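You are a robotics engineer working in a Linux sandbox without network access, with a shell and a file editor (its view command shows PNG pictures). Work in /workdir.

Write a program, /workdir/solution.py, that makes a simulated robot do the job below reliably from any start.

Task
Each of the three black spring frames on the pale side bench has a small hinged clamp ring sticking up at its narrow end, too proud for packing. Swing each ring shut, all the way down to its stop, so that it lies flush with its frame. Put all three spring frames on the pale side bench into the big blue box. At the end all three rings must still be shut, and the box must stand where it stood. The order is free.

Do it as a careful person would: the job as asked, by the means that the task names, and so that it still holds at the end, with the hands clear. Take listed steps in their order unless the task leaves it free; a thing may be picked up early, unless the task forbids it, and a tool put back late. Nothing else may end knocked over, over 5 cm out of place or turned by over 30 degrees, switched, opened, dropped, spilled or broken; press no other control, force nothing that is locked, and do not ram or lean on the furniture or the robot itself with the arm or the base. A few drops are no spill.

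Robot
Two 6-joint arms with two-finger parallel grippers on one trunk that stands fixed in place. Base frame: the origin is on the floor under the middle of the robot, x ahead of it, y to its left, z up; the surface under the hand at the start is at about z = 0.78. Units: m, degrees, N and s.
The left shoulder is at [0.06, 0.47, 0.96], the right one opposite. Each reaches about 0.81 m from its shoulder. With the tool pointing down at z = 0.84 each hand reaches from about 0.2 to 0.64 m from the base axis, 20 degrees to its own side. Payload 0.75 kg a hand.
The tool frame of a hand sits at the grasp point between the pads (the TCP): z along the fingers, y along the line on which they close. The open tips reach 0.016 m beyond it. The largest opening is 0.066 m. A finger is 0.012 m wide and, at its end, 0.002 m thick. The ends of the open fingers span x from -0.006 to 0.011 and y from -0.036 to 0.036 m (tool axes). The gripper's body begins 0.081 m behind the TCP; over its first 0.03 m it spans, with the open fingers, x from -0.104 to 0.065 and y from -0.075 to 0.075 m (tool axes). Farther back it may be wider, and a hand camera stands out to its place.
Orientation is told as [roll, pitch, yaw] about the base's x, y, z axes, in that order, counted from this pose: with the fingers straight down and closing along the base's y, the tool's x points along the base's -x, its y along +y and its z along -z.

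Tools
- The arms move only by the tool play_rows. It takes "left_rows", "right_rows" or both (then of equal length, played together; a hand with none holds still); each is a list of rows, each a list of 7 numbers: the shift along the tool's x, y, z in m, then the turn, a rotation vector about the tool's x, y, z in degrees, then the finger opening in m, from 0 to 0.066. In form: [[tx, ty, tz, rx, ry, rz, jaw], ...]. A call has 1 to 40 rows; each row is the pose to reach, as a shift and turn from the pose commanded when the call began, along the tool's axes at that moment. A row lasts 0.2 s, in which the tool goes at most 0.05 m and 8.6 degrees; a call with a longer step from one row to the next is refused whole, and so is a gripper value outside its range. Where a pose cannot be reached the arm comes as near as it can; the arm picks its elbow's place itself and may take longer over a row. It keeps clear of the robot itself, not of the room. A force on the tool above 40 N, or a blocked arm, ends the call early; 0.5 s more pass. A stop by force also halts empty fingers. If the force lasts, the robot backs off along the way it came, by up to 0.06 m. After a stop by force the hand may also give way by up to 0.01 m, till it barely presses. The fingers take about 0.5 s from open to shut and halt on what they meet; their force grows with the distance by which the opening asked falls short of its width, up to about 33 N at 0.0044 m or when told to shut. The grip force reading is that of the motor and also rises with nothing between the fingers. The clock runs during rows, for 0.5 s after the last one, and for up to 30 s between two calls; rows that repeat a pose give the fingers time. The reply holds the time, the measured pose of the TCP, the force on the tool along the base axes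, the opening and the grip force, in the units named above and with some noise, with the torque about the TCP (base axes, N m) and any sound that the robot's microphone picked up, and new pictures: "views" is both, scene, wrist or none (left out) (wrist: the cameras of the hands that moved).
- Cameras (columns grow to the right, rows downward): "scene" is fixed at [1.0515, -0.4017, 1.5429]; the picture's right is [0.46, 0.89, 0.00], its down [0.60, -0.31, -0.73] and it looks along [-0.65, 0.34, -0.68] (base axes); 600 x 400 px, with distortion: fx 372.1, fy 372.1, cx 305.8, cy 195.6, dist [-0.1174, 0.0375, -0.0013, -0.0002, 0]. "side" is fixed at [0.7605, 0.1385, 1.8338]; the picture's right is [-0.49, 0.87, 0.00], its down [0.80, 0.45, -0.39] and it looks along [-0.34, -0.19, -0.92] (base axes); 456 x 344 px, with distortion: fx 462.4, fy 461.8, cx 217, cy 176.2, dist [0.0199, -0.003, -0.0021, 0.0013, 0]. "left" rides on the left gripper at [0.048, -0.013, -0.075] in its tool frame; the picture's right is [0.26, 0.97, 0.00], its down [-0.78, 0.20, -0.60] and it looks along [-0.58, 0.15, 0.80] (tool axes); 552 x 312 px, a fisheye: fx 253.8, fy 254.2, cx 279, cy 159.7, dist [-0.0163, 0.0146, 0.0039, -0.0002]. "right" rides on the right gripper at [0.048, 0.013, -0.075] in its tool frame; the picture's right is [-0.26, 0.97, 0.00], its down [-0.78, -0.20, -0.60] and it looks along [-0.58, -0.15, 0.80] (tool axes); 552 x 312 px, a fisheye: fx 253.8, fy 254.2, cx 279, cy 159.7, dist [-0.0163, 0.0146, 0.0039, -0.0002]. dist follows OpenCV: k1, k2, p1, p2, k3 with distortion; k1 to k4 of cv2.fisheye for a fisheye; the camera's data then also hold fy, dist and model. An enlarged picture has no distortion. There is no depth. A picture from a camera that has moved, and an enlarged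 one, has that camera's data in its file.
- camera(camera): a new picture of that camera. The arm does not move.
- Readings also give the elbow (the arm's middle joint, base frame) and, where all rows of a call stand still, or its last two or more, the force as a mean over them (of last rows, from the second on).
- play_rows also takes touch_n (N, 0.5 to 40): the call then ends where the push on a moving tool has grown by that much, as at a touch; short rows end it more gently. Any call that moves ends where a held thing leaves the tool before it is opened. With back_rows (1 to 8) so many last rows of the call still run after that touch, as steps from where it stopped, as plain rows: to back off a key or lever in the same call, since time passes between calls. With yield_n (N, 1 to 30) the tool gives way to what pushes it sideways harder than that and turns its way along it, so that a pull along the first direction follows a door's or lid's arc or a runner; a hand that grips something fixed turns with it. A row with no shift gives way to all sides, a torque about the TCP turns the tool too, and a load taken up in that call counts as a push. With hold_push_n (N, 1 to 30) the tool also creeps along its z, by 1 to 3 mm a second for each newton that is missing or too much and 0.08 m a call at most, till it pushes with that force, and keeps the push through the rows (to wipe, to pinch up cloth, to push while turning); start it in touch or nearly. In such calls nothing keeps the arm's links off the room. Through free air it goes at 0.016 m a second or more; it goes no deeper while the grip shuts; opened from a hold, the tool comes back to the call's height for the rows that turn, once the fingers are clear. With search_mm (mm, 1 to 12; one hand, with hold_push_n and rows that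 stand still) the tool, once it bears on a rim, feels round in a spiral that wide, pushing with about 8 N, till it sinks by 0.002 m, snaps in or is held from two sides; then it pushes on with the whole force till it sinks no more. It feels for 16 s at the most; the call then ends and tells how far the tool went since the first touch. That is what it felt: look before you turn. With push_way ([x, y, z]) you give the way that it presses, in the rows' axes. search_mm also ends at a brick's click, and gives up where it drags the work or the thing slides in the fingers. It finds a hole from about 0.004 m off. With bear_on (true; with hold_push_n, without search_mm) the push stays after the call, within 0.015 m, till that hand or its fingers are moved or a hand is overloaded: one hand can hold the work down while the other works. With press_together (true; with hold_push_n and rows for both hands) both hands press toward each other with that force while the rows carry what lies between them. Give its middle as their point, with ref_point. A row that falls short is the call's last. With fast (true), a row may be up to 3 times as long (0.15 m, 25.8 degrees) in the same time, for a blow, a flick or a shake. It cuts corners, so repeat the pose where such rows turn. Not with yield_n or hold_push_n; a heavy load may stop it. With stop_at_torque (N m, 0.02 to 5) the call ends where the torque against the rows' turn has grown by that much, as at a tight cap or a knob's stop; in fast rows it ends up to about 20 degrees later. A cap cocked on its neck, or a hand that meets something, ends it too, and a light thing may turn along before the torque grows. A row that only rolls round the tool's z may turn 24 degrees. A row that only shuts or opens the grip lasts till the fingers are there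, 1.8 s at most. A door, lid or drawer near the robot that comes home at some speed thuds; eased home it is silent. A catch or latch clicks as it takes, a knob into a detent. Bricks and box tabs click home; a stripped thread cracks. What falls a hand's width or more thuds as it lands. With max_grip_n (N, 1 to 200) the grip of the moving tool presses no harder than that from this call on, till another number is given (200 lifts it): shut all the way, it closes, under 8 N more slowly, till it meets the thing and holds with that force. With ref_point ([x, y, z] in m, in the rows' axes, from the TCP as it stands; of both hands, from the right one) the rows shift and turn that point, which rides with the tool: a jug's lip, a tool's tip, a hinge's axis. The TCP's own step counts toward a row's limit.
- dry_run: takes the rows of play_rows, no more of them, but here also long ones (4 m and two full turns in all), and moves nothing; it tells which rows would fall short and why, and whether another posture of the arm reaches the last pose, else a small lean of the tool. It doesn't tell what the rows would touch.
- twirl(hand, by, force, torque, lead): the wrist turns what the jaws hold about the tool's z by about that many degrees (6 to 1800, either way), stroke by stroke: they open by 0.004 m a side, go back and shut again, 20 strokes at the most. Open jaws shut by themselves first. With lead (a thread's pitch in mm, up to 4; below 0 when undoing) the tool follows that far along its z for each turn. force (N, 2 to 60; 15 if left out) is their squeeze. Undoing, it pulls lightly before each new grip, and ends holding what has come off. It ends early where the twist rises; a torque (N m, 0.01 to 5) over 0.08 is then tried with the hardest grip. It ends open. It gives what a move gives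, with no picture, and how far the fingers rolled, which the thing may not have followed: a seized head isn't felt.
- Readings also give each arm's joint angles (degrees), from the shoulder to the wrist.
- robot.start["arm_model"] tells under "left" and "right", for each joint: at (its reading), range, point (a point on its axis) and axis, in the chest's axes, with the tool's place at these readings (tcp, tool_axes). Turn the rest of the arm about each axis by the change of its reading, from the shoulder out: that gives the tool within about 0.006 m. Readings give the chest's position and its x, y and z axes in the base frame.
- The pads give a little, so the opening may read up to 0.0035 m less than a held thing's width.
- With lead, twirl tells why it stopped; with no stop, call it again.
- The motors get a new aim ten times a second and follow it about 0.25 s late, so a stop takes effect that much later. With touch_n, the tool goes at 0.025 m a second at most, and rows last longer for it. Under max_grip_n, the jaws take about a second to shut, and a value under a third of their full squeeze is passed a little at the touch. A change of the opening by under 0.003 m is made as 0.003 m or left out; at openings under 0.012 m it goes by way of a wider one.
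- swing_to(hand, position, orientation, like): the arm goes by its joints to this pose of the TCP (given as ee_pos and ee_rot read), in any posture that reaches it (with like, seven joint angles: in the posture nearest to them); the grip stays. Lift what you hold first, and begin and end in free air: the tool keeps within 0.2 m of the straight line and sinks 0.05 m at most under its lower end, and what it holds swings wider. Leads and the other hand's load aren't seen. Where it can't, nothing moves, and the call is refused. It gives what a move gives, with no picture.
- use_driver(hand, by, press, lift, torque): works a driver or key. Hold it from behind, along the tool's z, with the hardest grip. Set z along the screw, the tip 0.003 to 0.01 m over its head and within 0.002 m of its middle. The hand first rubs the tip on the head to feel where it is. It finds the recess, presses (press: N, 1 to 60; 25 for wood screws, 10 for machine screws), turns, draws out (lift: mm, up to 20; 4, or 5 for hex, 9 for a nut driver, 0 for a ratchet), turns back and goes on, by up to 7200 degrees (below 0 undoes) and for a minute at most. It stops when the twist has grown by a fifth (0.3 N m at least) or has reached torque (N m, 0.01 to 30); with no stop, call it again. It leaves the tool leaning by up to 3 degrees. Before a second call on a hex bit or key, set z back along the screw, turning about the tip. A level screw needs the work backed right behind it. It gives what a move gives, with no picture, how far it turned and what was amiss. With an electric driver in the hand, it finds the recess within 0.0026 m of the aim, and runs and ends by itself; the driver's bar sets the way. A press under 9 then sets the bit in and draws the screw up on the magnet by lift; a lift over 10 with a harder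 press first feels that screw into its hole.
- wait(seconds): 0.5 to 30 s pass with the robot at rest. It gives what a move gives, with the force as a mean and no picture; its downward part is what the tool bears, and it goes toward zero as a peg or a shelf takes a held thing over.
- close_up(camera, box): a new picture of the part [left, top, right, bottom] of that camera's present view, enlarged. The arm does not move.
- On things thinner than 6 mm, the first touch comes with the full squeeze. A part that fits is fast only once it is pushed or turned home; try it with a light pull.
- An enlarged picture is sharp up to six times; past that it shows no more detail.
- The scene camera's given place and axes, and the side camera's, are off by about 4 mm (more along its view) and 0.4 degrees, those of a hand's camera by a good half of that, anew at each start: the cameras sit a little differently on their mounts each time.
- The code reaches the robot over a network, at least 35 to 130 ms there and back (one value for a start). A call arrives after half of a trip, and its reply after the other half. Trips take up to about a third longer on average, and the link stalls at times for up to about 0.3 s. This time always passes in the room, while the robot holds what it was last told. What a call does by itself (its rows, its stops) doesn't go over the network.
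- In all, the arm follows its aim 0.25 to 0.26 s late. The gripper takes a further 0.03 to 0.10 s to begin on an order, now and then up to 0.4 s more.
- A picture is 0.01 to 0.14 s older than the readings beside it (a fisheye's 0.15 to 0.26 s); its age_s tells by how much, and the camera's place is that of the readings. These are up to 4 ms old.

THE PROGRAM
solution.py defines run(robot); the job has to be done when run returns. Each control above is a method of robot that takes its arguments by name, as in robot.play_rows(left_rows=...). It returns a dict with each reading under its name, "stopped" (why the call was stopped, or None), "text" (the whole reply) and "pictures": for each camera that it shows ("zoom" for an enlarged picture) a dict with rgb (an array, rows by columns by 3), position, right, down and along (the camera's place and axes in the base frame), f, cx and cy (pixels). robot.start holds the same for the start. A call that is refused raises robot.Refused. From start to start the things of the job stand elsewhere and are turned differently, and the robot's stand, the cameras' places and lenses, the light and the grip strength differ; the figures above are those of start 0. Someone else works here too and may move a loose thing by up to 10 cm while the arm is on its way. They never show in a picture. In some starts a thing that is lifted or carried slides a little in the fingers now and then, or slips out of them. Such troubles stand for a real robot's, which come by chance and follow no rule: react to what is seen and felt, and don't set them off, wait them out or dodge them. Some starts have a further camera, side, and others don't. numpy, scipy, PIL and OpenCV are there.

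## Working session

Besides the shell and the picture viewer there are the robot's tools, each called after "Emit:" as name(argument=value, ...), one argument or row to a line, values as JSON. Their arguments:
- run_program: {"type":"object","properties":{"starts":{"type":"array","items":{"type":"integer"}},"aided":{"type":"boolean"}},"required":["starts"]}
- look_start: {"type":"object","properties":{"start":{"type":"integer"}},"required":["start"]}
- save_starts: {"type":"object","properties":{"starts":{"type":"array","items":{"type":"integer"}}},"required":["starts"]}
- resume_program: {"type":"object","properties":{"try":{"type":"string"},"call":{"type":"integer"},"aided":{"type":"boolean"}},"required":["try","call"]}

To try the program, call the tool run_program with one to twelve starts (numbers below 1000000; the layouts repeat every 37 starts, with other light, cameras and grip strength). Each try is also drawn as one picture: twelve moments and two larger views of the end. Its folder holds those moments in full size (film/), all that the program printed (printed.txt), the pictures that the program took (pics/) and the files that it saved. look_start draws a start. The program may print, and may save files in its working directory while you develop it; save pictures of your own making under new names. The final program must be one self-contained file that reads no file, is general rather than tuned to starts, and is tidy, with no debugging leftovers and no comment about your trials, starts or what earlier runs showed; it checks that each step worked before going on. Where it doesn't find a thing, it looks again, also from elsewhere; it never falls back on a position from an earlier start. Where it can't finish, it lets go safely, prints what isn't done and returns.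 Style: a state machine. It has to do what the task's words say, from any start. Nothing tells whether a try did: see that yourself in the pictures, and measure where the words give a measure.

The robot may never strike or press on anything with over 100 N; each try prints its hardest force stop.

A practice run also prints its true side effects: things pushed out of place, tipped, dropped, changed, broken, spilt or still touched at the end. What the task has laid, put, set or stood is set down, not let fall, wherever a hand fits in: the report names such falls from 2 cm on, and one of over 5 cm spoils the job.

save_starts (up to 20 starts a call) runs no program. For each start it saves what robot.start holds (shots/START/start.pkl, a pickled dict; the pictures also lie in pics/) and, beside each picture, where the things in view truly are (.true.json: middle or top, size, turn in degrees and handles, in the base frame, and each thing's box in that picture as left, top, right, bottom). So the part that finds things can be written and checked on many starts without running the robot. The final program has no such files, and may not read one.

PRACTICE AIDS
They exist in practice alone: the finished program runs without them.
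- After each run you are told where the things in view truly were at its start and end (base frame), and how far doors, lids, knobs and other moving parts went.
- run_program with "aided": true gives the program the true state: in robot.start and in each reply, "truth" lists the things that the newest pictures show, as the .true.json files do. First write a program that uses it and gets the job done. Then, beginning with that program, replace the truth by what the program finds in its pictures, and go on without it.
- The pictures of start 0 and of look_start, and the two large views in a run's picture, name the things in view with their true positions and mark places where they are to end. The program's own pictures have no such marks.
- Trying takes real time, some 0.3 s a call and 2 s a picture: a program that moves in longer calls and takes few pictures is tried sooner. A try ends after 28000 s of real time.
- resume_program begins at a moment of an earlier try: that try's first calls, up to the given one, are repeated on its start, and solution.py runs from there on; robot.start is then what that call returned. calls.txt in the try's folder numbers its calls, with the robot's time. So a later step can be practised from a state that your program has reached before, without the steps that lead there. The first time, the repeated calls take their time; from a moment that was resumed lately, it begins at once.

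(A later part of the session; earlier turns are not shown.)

```bash
cd /workdir && cat src/f_room.py src/g_plan.py src/g_right.py
```

```text
# ---------------------------------------------------------------- keeping clear

def cuboid_edges(low, high, spacing):
    corners = np.array(list(itertools.product(*zip(low, high))), float)
    edges = [polyline(corners[[i, i | bit]], spacing) for i in range(8) for bit in (1, 2, 4) if not i & bit]
    return np.unique(np.vstack(edges), axis=0)


def hand_shape():
    finger = np.array([[2, 35, 12, 5], [6, 37, 0, 6], [11, 39, -15, 7], [16, 42, -32, 8],
                       [21, 44, -50, 10], [18, 45, -66, 10]]) * MM
    fingers = np.vstack([finger * (x, y, 1, 1) for x in (-1, 1) for y in (-1, 1)])
    rail = spheres(cuboid_edges((-24, -71, -97), (24, 71, -79), 15), 5)
    housing = spheres(cuboid_edges((-99, -17, -130), (-62, 17, -87), 20), 7)
    others = np.array([[53, -14, -82, 12], [53, 14, -82, 12], [0, 0, -116, 27]]) * MM
    return np.vstack([fingers, rail, housing, others])


def link_shape(start, end, half_width, radius):
    return np.vstack([spheres(polyline([(0, y, start), (0, y, end)], 14), radius) for y in (-half_width, half_width)])


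def coarse_frame():
    """A few large spheres: those that make the frame's outline from above, and all."""
    outline = np.vstack([spheres(np.c_[SPRINGS / MM, np.full(4, 35)], 23.5),
                         spheres(polyline([(-29, 14, 74), (29, 14, 74)], 20), 14),
                         spheres([(0, 40, 74), (-25, -30, 66), (25, -30, 66), (-18, -64, 60), (18, -64, 60)], 10)])
    ends = [spheres(np.c_[SPRINGS / MM, np.full(4, z)], radius) for z, radius in ((9, 9), (22, 22), (58, 10))]
    return outline, np.vstack([outline, *ends])


HAND = hand_shape()
OUTLINE, LOAD = coarse_frame()
WRIST = link_shape(10, 62, 13, 17)
FOREARM = np.vstack([link_shape(0, -90, 10, 20), spheres(polyline([(0, 0, -110), (0, 0, -260)], 25), 32)])


def cuboid_distance(points, low, high):
    beyond = np.maximum(np.subtract(low, points), points - high)
    return np.linalg.norm(np.maximum(beyond, 0), axis=-1) + np.minimum(beyond.max(axis=-1), 0)


def wall_distance(points):
    """From points in the box's own axes to its walls."""
    sideways = np.maximum(cuboid_distance(points[..., :2], -BOX_OUTER, BOX_OUTER),
                          np.min(BOX_INNER - np.abs(points[..., :2]), axis=-1))
    over = points[..., 2] - BOX_RIM
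    return np.hypot(np.maximum(sideways, 0), np.maximum(over, 0)) + np.minimum(np.maximum(sideways, over), 0)


FIELD_CELL, FIELD_LOW, FIELD_HIGH = 0.004, np.array([-0.14, -0.14, -0.06]), np.array([0.14, 0.14, 0.16])
SLAB = (-0.3, -0.61, 0.7), (0.185, 0.61, 0.838)     # the robot's own foot
POST = (-0.3, -0.08, 0.7), (0.08, 0.08, 1.9)        # and its trunk
FAR = 0.2


def frame_field():
    """The distance from a frame, on a grid in its axes."""
    axes = (np.arange(a, b + FIELD_CELL / 2, FIELD_CELL) for a, b in zip(FIELD_LOW, FIELD_HIGH))
    grid = np.stack(np.meshgrid(*axes, indexing="ij"), axis=-1)
    field = np.full(grid.shape[:3], FAR)
    for *centre, radius in LOAD:
        field = np.minimum(field, np.linalg.norm(grid - centre, axis=-1) - radius)
    return field


FIELD = frame_field()
FOOTPRINT = FIELD.min(axis=2)


def look_up(field, points):
    """Distances from a frame for points in its axes, in space or (with FOOTPRINT) seen from above."""
    cells = (points - FIELD_LOW)[..., :field.ndim] / FIELD_CELL
    near = np.all((cells > 0) & (cells < np.subtract(field.shape, 1)), axis=-1)
    distance = np.full(near.shape, FAR)
    distance[near] = map_coordinates(field, cells[near].T, order=1)
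    return distance


def spacing(place, others):
    """The gaps, seen from above, between a frame and each of an array of others."""
    return np.min(look_up(FOOTPRINT, apply(inverse(place) @ others, OUTLINE[:, :3])) - OUTLINE[:, 3], axis=-1)


class Room:
    """What one arm has to keep clear of."""

    def __init__(self, arm, box, frames, width, low=JOINT_LOW):
        self.linkage, self.side, self.width, self.low = arm.linkage, arm.side, width, low
        self.lifting_shoulder = arm.lifting_shoulder
        self.to_box = inverse(box)
        self.to_frames = [inverse(frame.place) for frame in frames]
        self.rings = [apply(frame.place, (0, 0.016, 0.095)) for frame in frames if not frame.shut]

    def distance(self, points):
        """From points to the nearest obstacle, counting as such the other arm and all beyond the bench."""
        in_box = apply(self.to_box, points)
        x, y, z = np.moveaxis(points, -1, 0)
        beside_box = cuboid_distance(in_box[..., :2], -BOX_OUTER, BOX_OUTER)
        unexplored = np.maximum(np.maximum(0.58 - x, 0.1 - beside_box), z - 1.02)
        other_arm = np.maximum(self.side * y + 0.37, 1.1 - z)
        near = [wall_distance(in_box), cuboid_distance(points, *SLAB), cuboid_distance(points, *POST),
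                self.width - np.abs(y), unexplored, other_arm]
        near += [look_up(FIELD, apply(to_frame, points)) for to_frame in self.to_frames]
        near += [np.linalg.norm(points - ring, axis=-1) - 0.018 for ring in self.rings]
        return np.min(near, axis=0)

    def spheres(self, joints, held=None):
        """Centres and radii of the spheres that make up forearm, hand and load."""
        links, shapes = list(self.linkage.chain(joints)), [FOREARM, WRIST, HAND]
        if held is not None:
            links.append(links[-1] @ held)
            shapes.append(LOAD)
        points = [apply(link, shape[:, :3]) for link, shape in zip(links, shapes)]
        return np.concatenate(points, axis=-2), np.vstack(shapes)[:, 3]

    def clearance(self, joints, held=None, floor=BENCH_Z):
        points, radii = self.spheres(joints, held)
        return np.min(np.minimum(self.distance(points), points[..., 2] - floor) - radii, axis=-1)

    def ease(self, tools):
        """For each pose of the tool the margin that is left, of room and of reach; below 0 if none."""
        joints = self.linkage.solve(tools)
        ok = slack(joints, self.low) > 0
        ease, joints = np.full(ok.shape, -1.0), joints[ok]
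        reach = np.minimum(5 + 1.5 * slack(joints, self.low), 0.35 * joints[:, 2] - 3) * MM
        ease[ok] = np.minimum(self.clearance(joints), reach)
        return ease


# ---------------------------------------------------------------- finding a way

JOINT_LEVERS = np.array([8, 8, 6, 3, 3, 1.7]) * MM


def span(a, b):
    """About how far the hand moves between two sets of joints."""
    return np.linalg.norm((b - a) * JOINT_LEVERS, axis=-1)


def resampled(path, step):
    gone = np.cumsum(np.r_[0, span(path[:-1], path[1:]) + 1e-9])
    marks = np.linspace(0, gone[-1], int(gone[-1] / step) + 3)
    return np.transpose([np.interp(marks, gone, column) for column in path.T])


def relax(room, path, held):
    """One step that shortens a path while pushing it off obstacles and keeping the load level."""
    gone = np.cumsum(np.r_[0, span(path[:-1], path[1:])])
    floor = BENCH_Z + np.minimum(0.6 * np.minimum(gone, gone[-1] - gone), 0.1)
    variants = path + np.vstack([np.zeros(6), 0.05 * np.eye(6)])[:, None]
    points, radii = room.spheres(variants, held)
    nearest = np.argsort(np.minimum(room.distance(points[0]), points[0, ..., 2] - floor[:, None]) - radii)[:, :10]
    points = np.take_along_axis(points, nearest[None, ..., None], axis=2)
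    gaps = np.minimum(room.distance(points), points[..., 2] - floor[:, None]) - radii[nearest]
    strains = [0.006 * np.exp((0.015 - np.maximum(gaps, 0)) / 0.009) * (1 - np.minimum(gaps, 0) / 0.009),
               0.01 * np.maximum(np.maximum(STRETCHED_LOW + 3 - variants, variants - JOINT_HIGH + 2), 0)]
    if held is not None:
        strains.append(0.08 * (room.linkage.tool(variants) @ held)[..., :2, 2])
    strains = np.concatenate(strains, axis=-1)
    slopes = np.moveaxis(strains[1:] - strains[0], 0, 1) / 0.05
    inner = len(path) - 2
    tension = np.kron(2.05 * np.eye(inner) - np.eye(inner, k=1) - np.eye(inner, k=-1), np.diag(JOINT_LEVERS ** 2))
    firmness = tension + block_diag(*(slopes @ np.swapaxes(slopes, 1, 2))[1:-1])
    pull = (slopes @ strains[0, ..., None])[1:-1, :, 0] - np.diff(path, 2, axis=0) * JOINT_LEVERS ** 2
    step = np.linalg.solve(firmness, pull.ravel()).reshape(-1, 6)
    step /= np.maximum(span(0, step) / 0.012, 1)[:, None]
    return resampled(path - np.pad(step, ((1, 1), (0, 0))), 0.014)


def find_way(room, start, goal, held):
    """Joints row by row along a roomy path, slower where it is tight; None if there is no path."""
    ends = np.array([start, goal])
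    least = min(2 * MM, room.clearance(ends, held).min() - 2 * MM)
    lowest = room.spheres(ends, held)[0][..., 2].min(axis=1) - BENCH_Z
    drafts = []
    for level in (0.03, 0.07, 0.12, 0.17, 0.22, 0.28):
        out, back = (room.linkage.solve(pose(np.linspace((0, 0, 0), (0, 0, max(level - low, 0)), 5)) @ tool)
                     for tool, low in zip(room.linkage.tool(ends), lowest))
        corners = np.vstack([start, np.clip(np.vstack([out[1:], back[:0:-1]]), STRETCHED_LOW, JOINT_HIGH), goal])
        draft = resampled(corners, 0.014)
        drafts.append((np.maximum(least - room.clearance(draft, held), 0).sum() + 0.02 * level, draft))
    for _, path in sorted(drafts, key=lambda entry: entry[0])[:3]:
        for _ in range(25):
            path = relax(room, path, held)
        path = resampled(path, 0.003)
        clearance = room.clearance(path, held)
        if clearance.min() > least:
            steps = np.clip(0.8 * clearance, *((0.009, 0.04) if held is None else (0.006, 0.028)))
            return paced(path, room.linkage.tool(path), steps)
    return None


def paced(path, tools, steps):
    """Those joints of a fine path between which the hand moves by these steps, and less near the ends."""
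    moves = np.linalg.norm(np.diff(apply(tools, HAND[::8, :3]), axis=0), axis=-1).max(axis=1)
    gone = np.cumsum(np.r_[0, moves + 1e-9])
    steps = np.minimum(steps, 0.008 + 0.5 * np.minimum(gone, gone[-1] - gone))
    rows = np.cumsum(np.diff(gone, prepend=0) / steps)
    return path[np.searchsorted(rows, np.linspace(0, rows[-1], int(rows[-1]) + 2)[1:])]


# ---------------------------------------------------------------- choosing places and grasps

HOVER = 0.03
STACK = 0.069       # how much higher a frame stands on another's caps
LEAST, ENOUGH, PLENTY = -3 * MM, 6 * MM, 12 * MM    # margins round the padded shapes


def leaning(tilt, facing):
    """The tool's axes in a frame's: closing along the hinge, leaning toward the wide end by tilt."""
    return turn("x", tilt) @ turn("z", 90 * facing) @ TOOL_DOWN


def grasp(tilt, facing=1):
    """The tool in a frame's axes, across both rails, with the pads near enough the balance point to hold."""
    y, z = (-21, 70) if tilt > 20 else (-10.5, 73.5) if tilt > -10 else (-14, 73.5)
    return pose((0, y * MM, z * MM), leaning(tilt, facing))


GRASP_WAYS = [(tilt, 1) for tilt in (0, 12, 22, 30, 36, 41, 46, 50, -8)] + [(tilt, -1) for tilt in (0, -8, -16)]
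GRASPS = np.array([grasp(*way) for way in GRASP_WAYS])
# How well each grasp keeps the frame from pivoting between the pads.
FIRMNESS = np.interp([tilt for tilt, _ in GRASP_WAYS], (-16, -8, 0, 22, 30), (0.1, 0.6, 0.8, 0.85, 1))
RING_TILTS = np.repeat([0, 12, -12, 24], 2)
RING_STANCES = [leaning(tilt, facing) for tilt, facing in zip(RING_TILTS, itertools.cycle((1, -1)))]
RING_EDGE = np.array([0, 36.5, 9.3]) * MM       # the far upper edge of the shut ring, from the pivot
RING_HOVER = 0.022
FINGERTIP = np.array([0, 0, 0.016])


def over_ring(stance, angles, height):
    """Tool poses, in a frame's axes, with the fingertips so high over the ring's edge at these angles."""
    edges = PIVOT + about(0, np.radians(angles)) @ RING_EDGE
    return pose(edges + (0, -2 * MM, height) - stance @ FINGERTIP, stance)


def grasp_ease(rooms, places):
    """Margins, by place, arm and grasp, for coming down to a frame from the hover."""
    tools, eases = places[..., None, :, :] @ GRASPS, []
    for room in rooms:
        ease = room.ease(tools)
        free = ease > LEAST
        ease[free] = np.minimum(ease[free], room.ease(raised(tools[free], HOVER)))
        eases.append(np.minimum(ease, PLENTY))
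    return np.stack(eases, axis=-2)


def strength(rooms, tools):
    """A margin that stands for how well each arm can lift there: the farther the shoulder leans out, the less."""
    beyond = np.stack([room.linkage.solve(tools)[..., 1] - room.lifting_shoulder for room in rooms], axis=-2)
    return np.interp(beyond, (-4, 0, 8, 30), (PLENTY, ENOUGH, MM, 0))


def lifting_ease(rooms, places):
    """Margins, by place, arm and grasp, for picking a frame up."""
    return np.minimum(grasp_ease(rooms, places), strength(rooms, places[..., None, :, :] @ GRASPS))


def ring_ease(rooms, places, angle):
    """Margins, by place, arm and stance, for shutting a ring that stands at this angle.
    Leaning fingertips start a raised ring best, upright ones seat a lowered ring best."""
    key_poses = [(over_ring(stance, RING_UP, RING_HOVER), *over_ring(stance, (RING_UP, 0), -5 * MM))
                 for stance in RING_STANCES]
    tools = places[..., None, None, :, :] @ np.array(key_poses)
    ease = np.stack([room.ease(tools).min(axis=-1) for room in rooms], axis=-2)
    return np.minimum(ease, PLENTY - 0.1 * MM * np.abs(RING_TILTS - (10 if angle > 60 else 1)))


def best_of(ease):
    return ease.max(axis=(-2, -1))


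def where_best(values):
    return np.unravel_index(np.argmax(values), values.shape)


def floor_places(rooms, box, boxed, rng):
    """Free poses on the box's floor, with their margins by place, arm and grasp."""
    x, y, yaw = np.meshgrid(np.arange(-126, 127, 6) * MM, np.arange(-54, 55, 6) * MM, np.arange(0, 360, 10))
    places = rng.permutation(upright(x.ravel(), y.ravel(), yaw.ravel(), BOX_FLOOR))
    gaps = np.min(BOX_INNER - np.abs(apply(places, OUTLINE[:4, :3])[..., :2]), axis=(1, 2)) - OUTLINE[0, 3]
    places, gaps = box @ places[gaps > 0], gaps[gaps > 0]
    for frame in boxed:
        gaps = np.minimum(gaps, spacing(frame.place, places))
    places, gaps = places[gaps > LEAST], gaps[gaps > LEAST]
    ease = np.full((len(places), len(rooms), len(GRASPS)), -1.0)
    for first in range(0, len(places), 300):
        part = slice(first, first + 300)
        ease[part] = np.minimum(grasp_ease(rooms, places[part]), gaps[part, None, None])
        if np.sum(best_of(ease) > ENOUGH) > 700:
            break
    kept = np.argsort(-best_of(ease))[:min(1600, np.sum(best_of(ease) > LEAST))]
    return places[kept], ease[kept]


def room_for_two_more(places, ease, stack_ease):
    """For each place the best margin left for a second frame on the floor and a third on either."""
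    margins, best = np.zeros(len(places)), best_of(ease)
    tools = places @ GRASPS[ease.max(axis=1).argmax(axis=1)]
    for k, place in enumerate(places):
        others = np.flatnonzero(np.linalg.norm(places[:, :2, 3] - place[:2, 3], axis=1) > 0.11)
        margin = np.min([best[others], spacing(place, places[others]),
                         np.maximum(stack_ease[others], stack_ease[k])], axis=0)
        top = np.argsort(-margin)[:8]
        hand = look_up(FIELD, apply(inverse(place) @ tools[others[top]], HAND[:, :3])) - HAND[:, 3]
        margins[k] = np.minimum(margin[top], hand.min(axis=1)).max(initial=-1.0)
    return margins


def box_places(rooms, box, boxed, later, rng):
    """Places in the box and their worth, by place, arm and grasp, with so many frames to come later.
    The arms' reach allows two frames on the floor; a third may have to stand on one, feet on caps."""
    places, ease = floor_places(rooms, box, boxed, rng)
    stacks = [raised(frame.place, STACK) for frame in boxed if frame.z < BENCH_Z + STACK and not frame.doubtful]
    stacks = np.reshape([place for place in stacks if all(gap(place, frame.place)[0] > 0.05 for frame in boxed)],
                        (-1, 4, 4))
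    stack_ease = grasp_ease(rooms, stacks)
    if not later or not len(places):
        return np.concatenate([places, stacks]), np.concatenate([ease, np.minimum(stack_ease, 0.3 * stack_ease)])
    outlook = np.maximum(best_of(grasp_ease(rooms, raised(places, STACK))), stack_ease.max(initial=-1.0))
    if later > 1:
        outlook = room_for_two_more(places, ease, outlook)
    return places, 0.9 * np.minimum(ease, np.maximum(outlook, LEAST)[:, None, None]) + 0.1 * ease


def bench_places(ground, box, others, near, rng):
    """Free poses with all feet on ground that is known to be bench, the nearer the likelier to come first."""
    hull = ConvexHull(ground).equations
    x, y, yaw = rng.uniform((0.24, -0.5, 0), (0.52, 0.5, 360), (12000, 3)).T
    places = upright(x, y, yaw)
    springs = apply(places, OUTLINE[:4, :3])
    inside = np.max(springs[..., :2] @ hull[:, :2].T + hull[:, 2], axis=(1, 2)) < 0.003
    gaps = cuboid_distance(apply(inverse(box), springs)[..., :2], -BOX_OUTER, BOX_OUTER).min(axis=1) - OUTLINE[0, 3]
    for frame in others:
        gaps = np.minimum(gaps, spacing(frame.place, places))
    places = places[inside & (gaps > PLENTY)]
    distance = np.linalg.norm(places[:, :2, 3] - near[:2, 3], axis=1)
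    return places[np.argsort((distance + 0.05) * rng.uniform(size=len(places)))]


def viewpoints(room, mount, aim, distance, marks, side):
    """Postures from which the hand's camera sees a point over the fingers, with fewest marks hidden by the box
    and, if it can be, not from behind the point as told by the direction side."""
    ray = mount[:3, :3] @ (0, -0.31, 0.95)
    yaw, lean, heading = np.radians([*itertools.product(range(0, 360, 15), (8, 25, 42), range(0, 360, 45))]).T
    axes = about(2, heading) @ about(1, lean) @ about(2, yaw - heading) @ TOOL_DOWN
    axes = axes[(axes @ ray)[:, 2] < (-0.72 if distance < 0.35 else -0.55)]
    cameras = aim - distance * axes @ ray
    joints = room.linkage.solve(pose(cameras - axes @ mount[:3, 3], axes))
    joints, cameras = joints[slack(joints) > 0], cameras[slack(joints) > 0]
    sight_lines = np.linspace(marks, cameras[:, None], 30)
    hidden = np.any(wall_distance(apply(room.to_box, sight_lines)) < 0.003, axis=0).sum(axis=-1)
    flaws = hidden + 0.5 * ((cameras - aim) @ side < 0)
    roomy = room.clearance(joints) > 0.03
    return joints[roomy & (flaws <= flaws[roomy].min(initial=np.inf))]


# ---------------------------------------------------------------- righting a frame that lies on its back
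# A route is a series of poses of the frame; its stances are those of the tool, in the frame's axes.

CROSSBAR = np.array([0, -66, 59.6]) * MM    # the wire across the wide end; pinched, it serves as a hinge
ROLLER = np.array([0, 59.3, 35]) * MM       # between the narrow springs, on which the frame can roll
PINCH_OPENING, PINCH_DEPTH = 0.03, 0.012
SLIDING_STEPS, LAYING_ANGLES = 9, range(90, -1, -15)


def rolled(angle):
    """A frame's pose, in the axes that it has when standing, with its wide end raised by this angle."""
    rotation = turn("x", -angle)
    return pose((0, ROLLER[1] - rotation[1] @ ROLLER, np.max(BODY[:, 3] - BODY[:, :3] @ rotation[2])), rotation)


def pinch(angle, facing):
    """The tool, pointing down at the crossbar of a frame that is rolled by this angle."""
    return pose(CROSSBAR, turn("zx", (facing, angle)) @ TOOL_DOWN) @ pose((0, 0, PINCH_DEPTH) - FINGERTIP)


LAYING = np.array([rolled(angle) for angle in LAYING_ANGLES])
HANGING = inverse(ON_BACK) @ upright(0, 0.085, 180, 0.02) @ LAYING[0]       # over where the frame lay
PINCHES = np.array([[pinch(angle, facing) for angle in (195, *[90] * SLIDING_STEPS, *LAYING_ANGLES)]
                    for facing in (0, 180)])
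SPRING_GRASPS = np.array([[pose((*spring, 0.038), turn("yz", (lean, heading)))]
                          for spring in SPRINGS for heading in range(0, 360, 30) for lean in (-20, 0, 20)])


def sliding_route(start, goal):
    return np.array([blend(start, goal, share) for share in np.linspace(0, 1, SLIDING_STEPS)])


def turning_route(start, goal):
    """Up by the crossbar till the frame hangs, across, and down over its narrow springs like a page."""
    return np.vstack([[start], sliding_route(start @ HANGING, raised(goal @ LAYING[0], 0.02)), goal @ LAYING])


def route_ease(rooms, routes, stances):
    """Margins by route, arm and stances. A frame that starts out close to something has to move away from it."""
    load = np.min(rooms[0].distance(apply(routes, LOAD[:, :3])) - LOAD[:, 3], axis=-1)
    gone = np.linalg.norm(routes[..., :3, 3] - routes[:, :1, :3, 3], axis=-1)
    load = np.min(load + np.maximum(PLENTY - load[:, :1] - 0.4 * gone, 0), axis=1)
    ease = np.array([[room.ease(raised(route @ stances, 2 * PLENTY)).min(axis=1) for room in rooms] for route in routes])
    return np.minimum(np.minimum(ease, PLENTY), load[:, None, None])


def raising_ease(rooms, places):
    """Margins, by place, arm and pinch, for raising a frame from its back."""
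    routes = np.stack([places, places @ HANGING], axis=1)
    return np.minimum(route_ease(rooms, routes, PINCHES[:, :2]), strength(rooms, places[:, None] @ PINCHES[:, 0]))
```

```bash
cd /workdir && sed -n 1,320p src/h_job.py
```

```text
# ---------------------------------------------------------------- the job

FRAME_COUNT = 3
MOST_SETBACKS, MOST_SEARCHES, MOST_TASKS, MOST_PRESSES = 16, 3, 60, 6
SHUT, NEARLY_SHUT = 4.0, 12.0       # ring angles, as seen
HELD_WIDTHS, RAILS_WIDTH = (0.03, 0.064), 0.053
BENCH_LOW, BENCH_HIGH = np.array([0.18, -0.62]), np.array([0.7, 0.6])
LOOKOUTS = [(0.33, 0.36), (0.33, -0.36), (0.33, 0.12), (0.33, -0.12),
            (0.5, 0.42), (0.5, -0.42), (0.24, 0.0), (0.26, 0.46), (0.26, -0.46)]


class Setback(Exception):
    """A step did not work; the state machine backs off and chooses anew."""


@dataclass
class Task:
    frame: Frame
    arm: Arm
    stance: np.ndarray = None       # the tool in the frame's axes
    target: np.ndarray = None       # where the frame is to stand; None to shut its ring
    into_box: bool = False
    route: np.ndarray = None        # the tool's poses that lead a frame which lies on its back


class Packer:
    """The state machine. Each state is a method that returns the next one."""

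    def __init__(self, robot):
        self.robot, self.rng, self.survey = robot, np.random.default_rng(0), Survey()
        self.arms = [Arm(robot, name, self.survey) for name in ("left", "right")]
        self.box, self.watched, self.frames = None, None, []
        self.ground = np.zeros((0, 2))      # points that are known to be bench
        self.task, self.tasks, self.setbacks, self.searches = None, 0, 0, 0

    @property
    def boxed(self):
        return [frame for frame in self.frames if frame.boxed]

    @property
    def waiting(self):
        return [frame for frame in self.frames if not frame.boxed]

    @property
    def missing(self):
        return FRAME_COUNT - sum(not frame.doubtful for frame in self.frames)

    # -- moving

    def room(self, arm, without=None, low=JOINT_LOW):
        width = np.max(np.abs(self.ground[:, 1]) + 0.09, initial=0.6)
        return Room(arm, self.box.place, [frame for frame in self.frames if frame is not without], width, low)

    def rooms(self, without=None, low=JOINT_LOW):
        return [self.room(arm, without, low) for arm in self.arms]

    def way(self, arm, start, goal):
        room = self.room(arm, None if arm.held is None else self.task.frame)
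        path = find_way(room, start, goal, arm.held)
        if path is None:
            raise Setback("no free way")
        note("  way", arm.name, len(path), "rows, clear", room.clearance(path, arm.held).min() / MM, "elbow", path[:, 2].min())
        return path

    def drive(self, arm, path):
        if not arm.follow(path) or arm.miss(path[-1]) > 0.03:
            lost = arm.held is not None and not self.holds(arm)
            raise Setback("the frame has left the hand" if lost else "the arm was stopped on its way")

    def go(self, arm, joints):
        """Goes to these joints round all that is known, with the other arm at rest."""
        for other in self.arms:
            if other is not arm:
                self.park(other)
        self.drive(arm, self.way(arm, arm.joints, joints))

    def park(self, arm):
        if span(arm.joints, arm.rest) > 0.04:
            self.drive(arm, self.way(arm, arm.joints, arm.rest))

    def glide(self, arm, tools, step, tolerance=None):
        """Goes straight through these poses; with a tolerance, works off the rest in free air."""
        path = arm.line(tools, step)
        self.drive(arm, path)
        if tolerance:
            arm.settle(path[-1], tolerance)

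    def arrival(self, height):
        """The held frame's pose so high over its target, tilted if it has slid and the hand lacks room."""
        arm, target = self.task.arm, self.task.target
        slid = rotation_vector(target[:3, :3] @ (self.task.stance @ arm.held)[:3, :3] @ target[:3, :3].T) * (1, 1, 0)
        shares = np.linspace(0, 1, 6)
        places = np.array([nudged(target, np.r_[0, 0, 0, share * slid]) for share in shares])
        ease = self.room(arm, self.task.frame, STRETCHED_LOW).ease(places @ inverse(arm.held))
        return raised(places[np.argmax(np.minimum(ease, ENOUGH / 2) - shares * MM)], height)

    def way_to_target(self):
        arm = self.task.arm
        return self.way(arm, arm.joints, arm.setting(self.arrival(HOVER), most=arm.setting(self.arrival(0))[1] - 0.6))

    def sink(self, height):
        """Lowers the held frame to this height over its target; tells whether it went freely."""
        arm = self.task.arm
        joints = arm.setting(self.arrival(height), least=arm.joints[1] + 0.2)
        free = arm.follow(np.linspace(arm.joints, joints, int(arm.miss(joints) / 0.005) + 3)[1:])
        if free and height > 0 and arm.miss(joints) < 8 * MM:
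            arm.learn(joints)
        return free

    # -- looking

    def fixed_view(self, camera):
        return View(self.robot.camera(camera=camera)["pictures"][camera])

    def view_of(self, arm, aim, distance, near=None, marks=np.zeros((0, 3)), side=np.zeros(3), unlike=None):
        """A picture of a point, from the fitting posture nearest to the given joints; None if there is none."""
        postures = viewpoints(self.room(arm), arm.mount, aim, distance, marks, side)
        if unlike is not None:
            postures = postures[np.abs(postures[:, 5] - unlike[5]) > 70]
        if not len(postures):
            return None
        self.go(arm, postures[np.argmin(span(arm.joints if near is None else near, postures))])
        return arm.look()

    def inspect(self, arm, frame, near=None):
        """Measures a frame and its ring from near by, and from elsewhere if that fails.
        From the wide end a shut ring looks much like a half open one, so a lowered ring is seen from the other."""
        for distance, unlike in ((0.23, False), (0.3, True)):
            view = self.view_of(arm, apply(frame.place, MIDDLE), distance, near, apply(frame.place, OUTLINE[:, :3]),
                                frame.place[:3, 1] * (frame.ring < 60), arm.joints if unlike else None)
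            if view is None:
                continue
            sighting = sight_frame(view, frame.place, frame.ring)
            if sighting := self.recognise(view, frame, sighting, sighting.certain):
                frame.ring = sighting.ring
                frame.shut &= frame.ring < SHUT or frame.presses >= MOST_PRESSES
                return
        raise Setback("the frame is not where it was")

    def glance(self, arm, frame):
        """Measures where a frame stands from where the hand is; tells whether it was seen."""
        view = arm.look()
        sighting = fit_frame(view, frame.place, frame.ring, KNOWN_RING_FIT)
        return bool(self.recognise(view, frame, sighting, sighting.sure))

    def seen_in_box(self, view, frame, guess):
        """The same for a frame in the box, where shade and the other frames blur its outline."""
        view.expose_for_blue()
        sighting = fit_frame(view, guess, frame.ring, KNOWN_RING_FIT)
        return bool(self.recognise(view, frame, sighting, sighting.sure)) or sighting.likely

    def recognise(self, view, frame, sighting, trusted):
        """Updates a frame from a trusted sighting at its last place, or else from a search round there."""
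        note("  sight", desc(sighting), "| was", desc(Sighting(frame.place, frame.ring)))
        low, high = frame.place[:2, 3] - 0.13, frame.place[:2, 3] + 0.13
        for sighting in [sighting] if trusted else sight_frames(view, low, high, 2, frame.z, frame.attitude):
            if self.frame_at(sighting) in (None, frame) and frame.seen(view, sighting):
                note("   taken", desc(sighting), "surprise", self.survey.surprise, self.survey.state[view.index] * ([1] * 6 + [1000] * 3 + [1] * 3))
                return sighting
        return None

    def collect_frames(self, view, spot, attitude):
        low, high = np.maximum(BENCH_LOW, spot - 0.3), np.minimum(BENCH_HIGH, spot + 0.3)
        for sighting in sight_frames(view, low, high, FRAME_COUNT, BENCH_Z, attitude):
            note("  found", desc(sighting))
            if frame := self.frame_at(sighting):
                frame.seen(view, sighting)
            elif self.missing and (frame := Frame(self.survey, sighting.place)).seen(view, sighting):
                self.frames.append(frame)

    def frame_at(self, sighting):
        """The known frame that this must be, since no other would find room so near it."""
        near = [frame for frame in self.frames if gap(frame.place, sighting.place)[0] < 0.09]
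        return min(near, key=lambda frame: gap(frame.place, sighting.place)[0], default=None)

    def measure_box(self, view):
        sighting = sight_box(view, self.box.place)
        note("  box", desc(sighting), "| was", desc(Sighting(self.box.place, 0)), sighting.spread is not None and np.sqrt(np.diag(sighting.spread)) * np.repeat([1000, 1], 3))
        firm = sighting.support > 0.6 and np.all(np.diag(sighting.spread) < np.repeat([4 * MM, 1.0], 3) ** 2)
        return firm and self.box.seen(view, sighting)

    def box_shift(self):
        """How the box has moved since it was last watched by the fixed camera; None if it hasn't."""
        camera, place = self.watched
        view = self.fixed_view(camera)
        sighting = sight_box(view, place, STANDING_FIT[:6])
        if sighting.support < 0.4 and (guess := search_box(view)) is not None:
            turned = 180 * (abs(wrap(yaw_of(guess) - yaw_of(place))) > 90)
            sighting = sight_box(view, guess @ upright(0, 0, turned, 0), STANDING_FIT[:6])
        note("  box watch", desc(sighting), "| was", desc(Sighting(place, 0)))
        shift = upright(*sighting.place[:2, 3], yaw_of(sighting.place)) @ inverse(upright(*place[:2, 3], yaw_of(place)))
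        corners = apply(place, np.c_[CORNERS * BOX_OUTER, np.zeros(5)])
        moved = sighting.support > 0.4 and np.linalg.norm(apply(shift, corners) - corners, axis=1).max() > 0.015
        return shift if moved else None

    def holds(self, arm):
        return arm.jaw < OPEN and HELD_WIDTHS[0] < arm.read("gripper_width") < HELD_WIDTHS[1]

    def measure_hold(self):
        """Checks that the frame is in the hand, finds how it sits there, and tells where it is."""
        arm = self.task.arm
        if not self.holds(arm):
            raise Setback("nothing in the hand")
        view = arm.look()
        for pivoted in (0, 15, -15, 30, -30, 45, -45):
            guess = arm.tool @ pose(rotation=turn("y", pivoted)) @ arm.held
            sighting = fit_frame(view, guess, self.task.frame.ring, KNOWN_RING_FIT)
            note("  hold", pivoted, desc(sighting), "in hand", change_between(inverse(self.task.stance), inverse(arm.tool) @ sighting.place) * np.repeat([1000, 1], 3), arm.read("gripper_width") / MM)
            if sighting.sure:
                arm.held = inverse(arm.tool) @ sighting.place
                break
        return arm.tool @ arm.held

    # -- states: getting to know the bench

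    def find_box(self):
        """Takes the arms out of the way and tries one camera after the other."""
        for arm in self.arms:
            arm.swing(arm.rest)
        for camera in ("scene", "side", "left", "right"):
            if camera in self.robot.start["pictures"]:
                view = self.fixed_view(camera)
                guess = search_box(view)
                if guess is not None and (sighting := sight_box(view, guess, STANDING_FIT[:6])).support > 0.4:
                    self.box, self.watched = Thing(self.survey, sighting.place, ROUGH), (camera, sighting.place)
                    return self.find_frames
        raise Setback("the box is not in sight")

    def find_frames(self):
        """Looks the bench over, spot by spot, till all frames are known; from other sides after a vain search."""
        last_seen = [self.task.arm.tool[:2, 3]] if self.task else []
        self.task = None
        for spot in np.array(last_seen + LOOKOUTS):
            if not self.missing:
                break
            arm = self.arms[int(spot[1] < 0)]
            posture = np.r_[arm.side * -15, arm.rest[1:5], (0, 110, -110)[self.searches % 3]]
            view = self.view_of(arm, np.r_[spot, BENCH_Z], 0.42 - 0.04 * self.searches, posture)
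            for attitude in (ON_FEET, ON_BACK) if self.tasks else (ON_FEET,):
                if view and self.missing:
                    self.collect_frames(view, spot, attitude)
        if self.missing and not self.waiting:
            self.searches += 1
            return self.find_frames if self.searches < MOST_SEARCHES else self.finish
        return self.choose if len(self.ground) else self.calibrate

    def calibrate(self):
        """Each hand sees a frame with its wrist turned several ways, and then the box."""
        for arm in self.arms:
            frame = min(self.frames, key=lambda frame: abs(frame.place[1, 3] - 0.25 * arm.side))
            self.task = Task(frame, arm)
            for forearm, wrist in ((30, -110), (0, 0), (-30, 110)):
                self.inspect(arm, frame, np.r_[arm.joints[:3], forearm, arm.joints[4], wrist])
            for distance in (0.55, 0.42):
                view = self.view_of(arm, apply(self.box.place, (0, 0, 0.1)), distance, np.r_[arm.joints[:3], 0, 80, 0])
                if view:
                    self.measure_box(view)
        self.ground = apply(self.box.place, np.c_[CORNERS * BOX_BASE, np.zeros(5)])[:, :2]
        return self.choose

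    # -- states: choosing

    def choose(self):
        """All rings come first, while the frames stand within easy reach; then the packing.
        A frame that has fallen on its back waits till the others are out of the way."""
        self.task, self.tasks, waiting = None, self.tasks + 1, self.waiting
        if self.missing and not waiting:
            return self.find_frames
        if not waiting or self.tasks > MOST_TASKS:
            return self.finish
        standing = [frame for frame in waiting if frame.attitude is ON_FEET]
        self.ground = np.vstack([self.ground, *(apply(frame.place, OUTLINE[:4, :3])[:, :2] for frame in standing)])
        if open_rings := [frame for frame in standing if not frame.shut]:
            self.task = self.plan_ring(open_rings)
        elif standing:
            self.task = self.plan_packing(standing)
        for frame in waiting:
            if self.task is None and frame.attitude is ON_BACK:
                self.task = self.plan_turning(frame) or self.plan_sliding(frame)
        if self.task is None:
            raise Setback("no frame can be reached")
        note("TASK", self.task.arm.name, desc(Sighting(self.task.frame.place, self.task.frame.ring)), "tilt", tilt_of(self.task.stance[:3, :3] @ TOOL_DOWN), None if self.task.target is None else desc(Sighting(self.task.target, 0)), self.task.into_box)
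        return self.approach

    def free_places(self, frame, count):
        others = [other for other in self.frames if other is not frame]
        return bench_places(self.ground, self.box.place, others, frame.place, self.rng)[:count]

    def plan_ring(self, frames):
        ease = np.array([ring_ease(self.rooms(frame), frame.place, frame.ring) for frame in frames])
        distance = [[gap(frame.place, arm.tool)[0] for arm in self.arms] for frame in frames]
        k, hand, stance = where_best(ease - 0.004 * np.array(distance)[..., None])
        note("ring ease", ease.max(axis=2).ravel() / MM)
        if ease[k, hand, stance] > ENOUGH / 2:
            return Task(frames[k], self.arms[hand], over_ring(RING_STANCES[stance], RING_UP, RING_HOVER))
        return self.plan_shift(frames, lambda frame, places: best_of(ring_ease(self.rooms(frame), places, frame.ring)))

    def plan_packing(self, frames):
        later = max(FRAME_COUNT - 1 - len(self.boxed), 0)
        places, worth = box_places(self.rooms(low=STRETCHED_LOW), self.box.place, self.boxed, later, self.rng)
        worth[..., FIRMNESS < 0.5] = -1.0       # too loose for the way into the box
        if worth.max(initial=-1.0) <= LEAST:
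            return None
        fitting = worth >= min(worth.max() - 0.1 * abs(worth.max()), 9 * MM)
        ease = np.array([lifting_ease(self.rooms(frame), frame.place) for frame in frames])
        direct = np.where(fitting & (ease[:, None] > ENOUGH), worth + 0.1 * ease[:, None] + 3 * MM * FIRMNESS, -1.0)
        note("packing", len(places), worth.max() / MM, direct.max() / MM, fitting.sum(axis=0).ravel())
        if direct.max() > LEAST:
            k, place, hand, hold = where_best(direct)
            return Task(frames[k], self.arms[hand], GRASPS[hold], places[place], True)
        grasps = fitting.any(axis=0)
        return self.plan_hand_over(frames, grasps) or self.plan_hand_over(frames, grasps.any(axis=1, keepdims=True))

    def plan_hand_over(self, frames, grasps):
        """A move on the bench after which a frame can be lifted in one of these ways, given by arm and grasp."""
        return self.plan_shift(frames, lambda frame, places: best_of(
            np.where(grasps, lifting_ease(self.rooms(frame), places), -1.0)))
```

```bash
cd /workdir && sed -n 320,600p src/h_job.py; cat exneg.py exlimit.py exdrop.py lg.sh
```

```text
    def plan_shift(self, frames, suitability):
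        """A move on the bench that brings one of these frames where the next step suits it."""
        best, task = 0.0, None
        for frame in frames:
            places = self.free_places(frame, 250)
            suits = suitability(frame, places)
            places, suits = places[suits > 0], suits[suits > 0]
            ease = np.minimum(lifting_ease(self.rooms(frame), places), lifting_ease(self.rooms(frame), frame.place))
            way = np.linalg.norm(places[:, :2, 3] - frame.place[:2, 3], axis=1)
            worth = ease * FIRMNESS * (suits / (1 + 2 * way))[:, None, None]
            if worth.max(initial=0.0) > best:
                place, hand, hold = where_best(worth)
                best, task = worth.max(), Task(frame, self.arms[hand], GRASPS[hold], places[place])
        return task

    def plan_turning(self, frame):
        if raising_ease(self.rooms(frame), frame.place[None]).max() < ENOUGH / 2:
            return None
        places = self.free_places(frame, 1000)
        places = places[places[:, :3, 0] @ frame.place[:3, 0] > 0]
        return self.plan_route(frame, [turning_route(frame.place, place) for place in places], PINCHES)

    def plan_sliding(self, frame):
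        """Slides a frame on its back, held by one of its springs, to where it can be turned over."""
        places = self.free_places(frame, 1000) @ ON_BACK
        places = places[places[:, :3, 0] @ frame.place[:3, 0] > 0]
        places = places[best_of(raising_ease(self.rooms(frame), places)) > ENOUGH] if len(places) else places
        free = np.max([room.ease(frame.place @ SPRING_GRASPS[:, 0]) for room in self.rooms()], axis=0) > 0
        return self.plan_route(frame, [sliding_route(frame.place, place) for place in places[:60]], SPRING_GRASPS[free])

    def plan_route(self, frame, routes, stances):
        """The roomiest of these routes, and of equal ones the shortest."""
        if not len(routes) or not len(stances):
            return None
        routes = np.array(routes)
        way = np.linalg.norm(routes[:, -1, :2, 3] - frame.place[:2, 3], axis=1)
        worth = route_ease(self.rooms(frame), routes, stances) / (1 + 2 * way)[:, None, None]
        k, hand, hold = where_best(worth)
        note("route", routes.shape, stances.shape, worth.max() / MM)
        if worth.max() <= 0:
            return None
        return Task(frame, self.arms[hand], stances[hold, 0], routes[k, -1], route=(routes[k] @ stances[hold])[1:])

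    # -- states: working on a frame

    def approach(self):
        """Sees the frame from near by, and again from just above it."""
        frame, arm, planned = self.task.frame, self.task.arm, self.task.frame.place
        hover = inverse(planned) @ raised(planned @ self.task.stance, 0 if self.task.target is None else 1.5 * HOVER)
        self.inspect(arm, frame, arm.linkage.solve(frame.place @ hover))
        if gap(planned, frame.place)[0] > 0.012 or self.task.into_box and not frame.shut:
            return self.choose
        joints = arm.linkage.solve(frame.place @ hover)
        self.go(arm, joints)
        arm.learn(joints)
        if not self.glance(arm, frame):
            self.inspect(arm, frame)
            self.go(arm, arm.linkage.solve(frame.place @ hover))
        if gap(planned, frame.place)[0] > 0.015:
            return self.choose
        if self.task.target is not None:
            return self.take if frame.attitude is ON_FEET else self.right
        return self.swing_ring if frame.ring > NEARLY_SHUT else self.seat_ring

    def stroke(self, angles, firmness):
        """Leads the shut fingertips along the ring's edge at these angles, pressing on it.
        Tells how high over the shut ring they came to rest."""
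        frame, arm, stance = self.task.frame, self.task.arm, self.task.stance[:3, :3]
        planned = frame.place
        arm.grip(0.0)
        self.glide(arm, [planned @ over_ring(stance, angles[0], 0.008)], 0.008, 2 * MM)
        if not self.glance(arm, frame) or gap(planned, frame.place)[0] > 5 * MM:
            raise Setback("the frame has been moved")
        depth = firmness * max(3.8 * MM, 0.025 * arm.reach(arm.joints) - 1.5 * MM)      # a stretched arm is softer
        arm.follow(arm.line(frame.place @ over_ring(stance, angles, -depth), 0.004))
        tip = apply(inverse(frame.place) @ arm.tool, FINGERTIP) - PIVOT - RING_EDGE
        note("  pressed", angles[0], tip / MM, "depth", depth / MM, arm.read("contact_force"))
        self.glide(arm, [raised(arm.tool, 0.045)], 0.012)
        arm.grip(OPEN)
        self.survey.loosen(frame.index, ROUGH)
        frame.ring, frame.presses = 0.0, frame.presses + 1
        frame.shut = frame.presses >= MOST_PRESSES
        return tip[2]

    def swing_ring(self):
        """Drags the ring round by its top; the push from above keeps the light frame from sliding."""
        self.stroke(np.linspace(min(self.task.frame.ring, RING_UP), 0, 16), 1.0)
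        return self.choose

    def seat_ring(self):
        """Presses the lowered ring straight down, and feels whether it stops flush with the frame."""
        height = self.stroke([0.0], 1.1)
        self.task.frame.shut |= -5 * MM < height < 4 * MM
        return self.choose

    def right(self):
        """Leads a frame that lies on its back along its route, and sees where it has got to."""
        frame, arm, target = self.task.frame, self.task.arm, self.task.target
        opening = PINCH_OPENING if attitude_of(target) is ON_FEET else OPEN
        arm.grip(opening)
        self.glide(arm, [raised(frame.place @ self.task.stance, 0.024)], 0.008, 2 * MM)
        self.glide(arm, [frame.place @ self.task.stance], 0.006)
        note("  at pinch", change_between(frame.place @ self.task.stance, arm.tool)[:3] / MM, arm.read("contact_force"))
        arm.grip(0.0)
        note("  pinched", arm.read("gripper_width") / MM)
        self.glide(arm, self.task.route, 0.008)
        note("  routed", arm.read("gripper_width") / MM, change_between(self.task.route[-1], arm.tool)[:3] / MM, arm.read("contact_force"))
        arm.grip(opening)
        self.glide(arm, [raised(arm.tool, 1.5 * HOVER)], 0.012)
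        arm.grip(OPEN)
        frame.moved_to(target)
        self.inspect(arm, frame)
        return self.choose

    def take(self):
        """Grips the frame across its rails, lifts it a little and sees that it has come along."""
        frame, arm, stance = self.task.frame, self.task.arm, self.task.stance
        planned = frame.place
        self.glide(arm, [raised(planned @ stance, 0.024)], 0.008, 2 * MM)
        self.glide(arm, [planned @ stance], 0.006)
        self.survey.loosen(frame.index, ROUGH / 5)
        if not self.glance(arm, frame) or gap(arm.tool, frame.place @ stance)[0] > 6 * MM:
            raise Setback("the fingers did not get round the frame")
        note("  at grasp", (inverse(frame.place) @ arm.tool)[:3, 3] / MM)
        arm.grip(0.0)
        for _ in range(2):
            if arm.read("gripper_width") > RAILS_WIDTH:     # the pads sit on the hinge's discs
                note("  on the discs", arm.read("gripper_width") / MM)
                arm.grip(OPEN)
                self.glide(arm, [pose(-3 * MM * frame.place[:3, 1]) @ arm.tool], 0.003)
                arm.grip(0.0)
        if not self.holds(arm) or arm.read("gripper_width") > RAILS_WIDTH:
            raise Setback("the fingers did not get hold of the rails")
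        arm.held = inverse(stance)
        self.glide(arm, [raised(arm.tool, HOVER)], 0.01)
        self.measure_hold()
        return self.carry if self.task.into_box else self.lower

    def carry(self):
        """Takes the frame as far as it stays higher than the box's rim, and checks hold and box there."""
        arm, path = self.task.arm, self.way_to_target()
        lowest = apply(arm.linkage.tool(path) @ arm.held, LOAD[:, :3])[..., 2].min(axis=1)
        gate = np.flatnonzero(lowest > BENCH_Z + BOX_RIM + 0.015).max(initial=0)
        self.drive(arm, path[:gate + 1])
        arm.learn(path[gate])
        self.measure_hold()
        if (shift := self.box_shift()) is None:
            return self.lower
        self.watched = self.watched[0], shift @ self.watched[1]
        for thing in (self.box, *self.boxed):
            thing.moved_to(shift @ thing.place)
        raise Setback("the box has been moved")

    def lower(self):
        """Brings the frame to just above its target, going by how it now sits in the hand."""
        arm, path = self.task.arm, self.way_to_target()
        self.drive(arm, path)
        arm.learn(path[-1])
        self.measure_hold()
        self.sink(0.012)
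        return self.set_down

    def set_down(self):
        """Lowers the frame till it is seen to stand."""
        arm, target = self.task.arm, self.task.target
        for depth in (0.005, 0.012):
            self.sink(-depth)
            place = self.measure_hold()
            note("  down", change_between(target, place) * np.repeat([1000, 1], 3), arm.read("contact_force"))
            if place[2, 3] < target[2, 3] + 3 * MM and tilt_of(place) < 3:
                break
        if place[2, 3] > target[2, 3] + (0.03 if self.task.into_box else 0.012):
            raise Setback("the frame does not come down")
        return self.release

    def release(self):
        """Lets go, sees where the frame stands, and takes the hand clear."""
        frame, arm, target = self.task.frame, self.task.arm, self.task.target
        place = arm.tool @ arm.held
        arm.grip(OPEN)
        arm.held = None
        frame.moved_to(upright(*place[:2, 3], yaw_of(place), target[2, 3]))
        if not self.task.into_box:
            self.glance(arm, frame)
            self.glide(arm, [raised(arm.tool, HOVER)], 0.01)
            return self.choose
        frame.boxed, frame.doubtful = True, not self.seen_in_box(arm.look(), frame, place)
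        clear = arm.line([raised(arm.tool, HOVER)], 0.01)
        self.drive(arm, np.vstack([clear, self.way(arm, clear[-1], arm.rest)]))
        return self.confirm if frame.doubtful else self.choose

    def confirm(self):
        """Looks into the box for a frame that has not been seen standing there."""
        frame, arms = self.task.frame, sorted(self.arms, key=lambda arm: arm is not self.task.arm)
        for arm, distance in itertools.product(arms, (0.28, 0.36)):
            view = self.view_of(arm, apply(frame.place, MIDDLE), distance, marks=apply(frame.place, OUTLINE[:, :3]))
            if view and self.seen_in_box(view, frame, frame.place):
                frame.doubtful = False
                break
        return self.choose

    # -- states: after a setback, and at the end

    def recover(self):
        """A held frame goes back where it came from; else the hand backs off and the frame is sought anew."""
        self.setbacks += 1
        if self.setbacks > MOST_SETBACKS:
            return self.finish
        if self.task is None:
            return self.find_frames if self.box else self.find_box
        frame, arm = self.task.frame, self.task.arm
        if arm.held is not None and self.holds(arm):
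            self.task.target, self.task.into_box = frame.place, False
            if gap(arm.tool @ arm.held, frame.place)[0] > HOVER:
                return self.lower
            if arm.joints[1] > arm.lifting_shoulder - 6:
                arm.lifting_shoulder -= 5
            return self.set_down
        fell_at = None if arm.held is None else arm.tool @ arm.held
        self.back_off(arm)
        if fell_at is not None and np.all(np.abs(apply(inverse(self.box.place) @ fell_at, MIDDLE)[:2]) < BOX_INNER):
            frame.moved_to(upright(*fell_at[:2, 3], yaw_of(fell_at), BENCH_Z + BOX_FLOOR))
            frame.boxed = frame.doubtful = True
            return self.confirm
        if frame in self.waiting:
            self.frames.remove(frame)
        return self.find_frames

    def back_off(self, arm):
        arm.grip(OPEN)
        arm.held = None
        if arm.tool[2, 3] < BENCH_Z + 0.16:
            arm.follow(arm.line([raised(arm.tool, 0.035)], 0.012))

    def finish(self):
        """Lets go of whatever is still held as low as it gets, parks the arms and tells what is not done."""
        for arm in self.arms:
            with suppress(Setback, self.robot.Refused):
                if arm.held is not None:
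                    height = (arm.tool @ arm.held)[2, 3] - BENCH_Z
                    for _ in range(int(height / 0.015) + 1):
                        path = arm.line([raised(arm.tool, -0.015)], 0.005)
                        if not arm.follow(path) or arm.miss(path[-1]) > 0.009:
                            break
                if arm.jaw < OPEN:
                    self.back_off(arm)
                if self.box:
                    self.park(arm)
        shut = sum(frame.shut and frame.ring < SHUT for frame in self.frames)
        packed = sum(not frame.doubtful for frame in self.boxed)
        undone = [f"{FRAME_COUNT - count} {what}" for count, what in
                  ((shut, "ring(s) not seen shut"), (packed, "frame(s) not seen in the box")) if count < FRAME_COUNT]
        if self.box and self.box_shift() is not None:
            undone.append("the box is out of place")
        print("Not done: " + "; ".join(undone) if undone else "Done: all rings are shut and all frames are in the box.")
        return None


def run(robot):
    packer = Packer(robot)
    state = packer.find_box
    while state:
        note("STATE", state.__name__, max(arm.reading["t"] for arm in packer.arms), clock())
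        try:
            state = state()
        except (Setback, robot.Refused, ValueError) as setback:
            print("Setback:", setback)
            note("SETBACK", setback)
            state = None if state == packer.finish else packer.recover


_plan_packing = Packer.plan_packing
_tried = []
def _forced(self, frames):
    for frame in frames:
        if any(frame is f for f in _tried): continue
        _tried.append(frame)
        others = [o for o in self.frames if o is not frame]
        places = bench_places(self.ground, self.box.place, others, frame.place, self.rng)
        ease = np.minimum(lifting_ease(self.rooms(frame), places), lifting_ease(self.rooms(frame), frame.place))[:, :, 11]
        ease = ease * (np.linalg.norm(places[:, :2, 3] - frame.place[:2, 3], axis=1) > 0.04)[:, None]
        note("VARIANT", ease.max() / MM)
        if ease.max() > 0:
            place, hand = where_best(ease)
            return Task(frame, self.arms[hand], GRASPS[11], places[place])
    self.tasks = 1000
    self.setbacks = 1000
    return None
Packer.plan_packing = _forced


def run(robot):
    packer = Packer(robot)
    state = packer.find_box
    while state:
        note("STATE", state.__name__, max(arm.reading["t"] for arm in packer.arms), clock())
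        if _t.time() - _T0 > 2600 and state != packer.finish:
            print("DEV: wall limit"); return
        try:
            state = state()
        except (Setback, robot.Refused, ValueError) as setback:
            print("Setback:", setback)
            note("SETBACK", setback)
            state = None if state == packer.finish else packer.recover


# DEV: the hand lets go early in a carry, to practise what follows a drop
MOST_SETBACKS, MOST_TASKS = 40, 200
_drng = np.random.default_rng(int(_t.time() * 1000) % 100000)
def _dropping(method):
    def state(self):
        if getattr(self.task, "tried", False) or _drng.uniform() > 0.85:
            self.task.tried = True
            return method(self)
        arm, path = self.task.arm, self.way_to_target()
        k = int(_drng.integers(2, 6))
        commands = arm.leading(path[:k + 3])[:-1]
        moves = [inverse(arm.command) @ c for c in commands]
        rows = [[*m[:3, 3].tolist(), *rotation_vector(m[:3, :3]).tolist(), 0.0 if i < k else OPEN] for i, m in enumerate(moves)]
        arm.reading = self.robot.play_rows(**{f"{arm.name}_rows": rows}); arm.command = commands[-1]; arm.jaw = OPEN
        if arm.reading["stopped"]: arm.swing(arm.joints)
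        note("DROP", k, "height", ((arm.linkage.tool(path[min(k, len(path) - 1)]) @ arm.held)[2, 3] - BENCH_Z) / MM, arm.reading["stopped"])
        raise Setback("dev drop")
    state.__name__ = method.__name__
    return state
Packer.carry, Packer.lower = _dropping(Packer.carry), _dropping(Packer.lower)
#!/bin/bash
# short view of a run's log
for d in "$@"; do echo "== $d"; grep "TASK\|STOP\|SETBACK\|down\|pressed\|VARIANT\|at grasp\|hold\|packing\|STATE finish\|STATE recover" $d/log.txt | sed 's/ring [-0-9.]* sup 0.00 vis 0.00//g; s/tilt 0.0  //g; s/the force on the tool passed its limit//; s/(the readings are from after the stop); the commanded pose is now the measured one//; s/ring -[0-9.]* //' | cut -c1-${W:-170}; done
```

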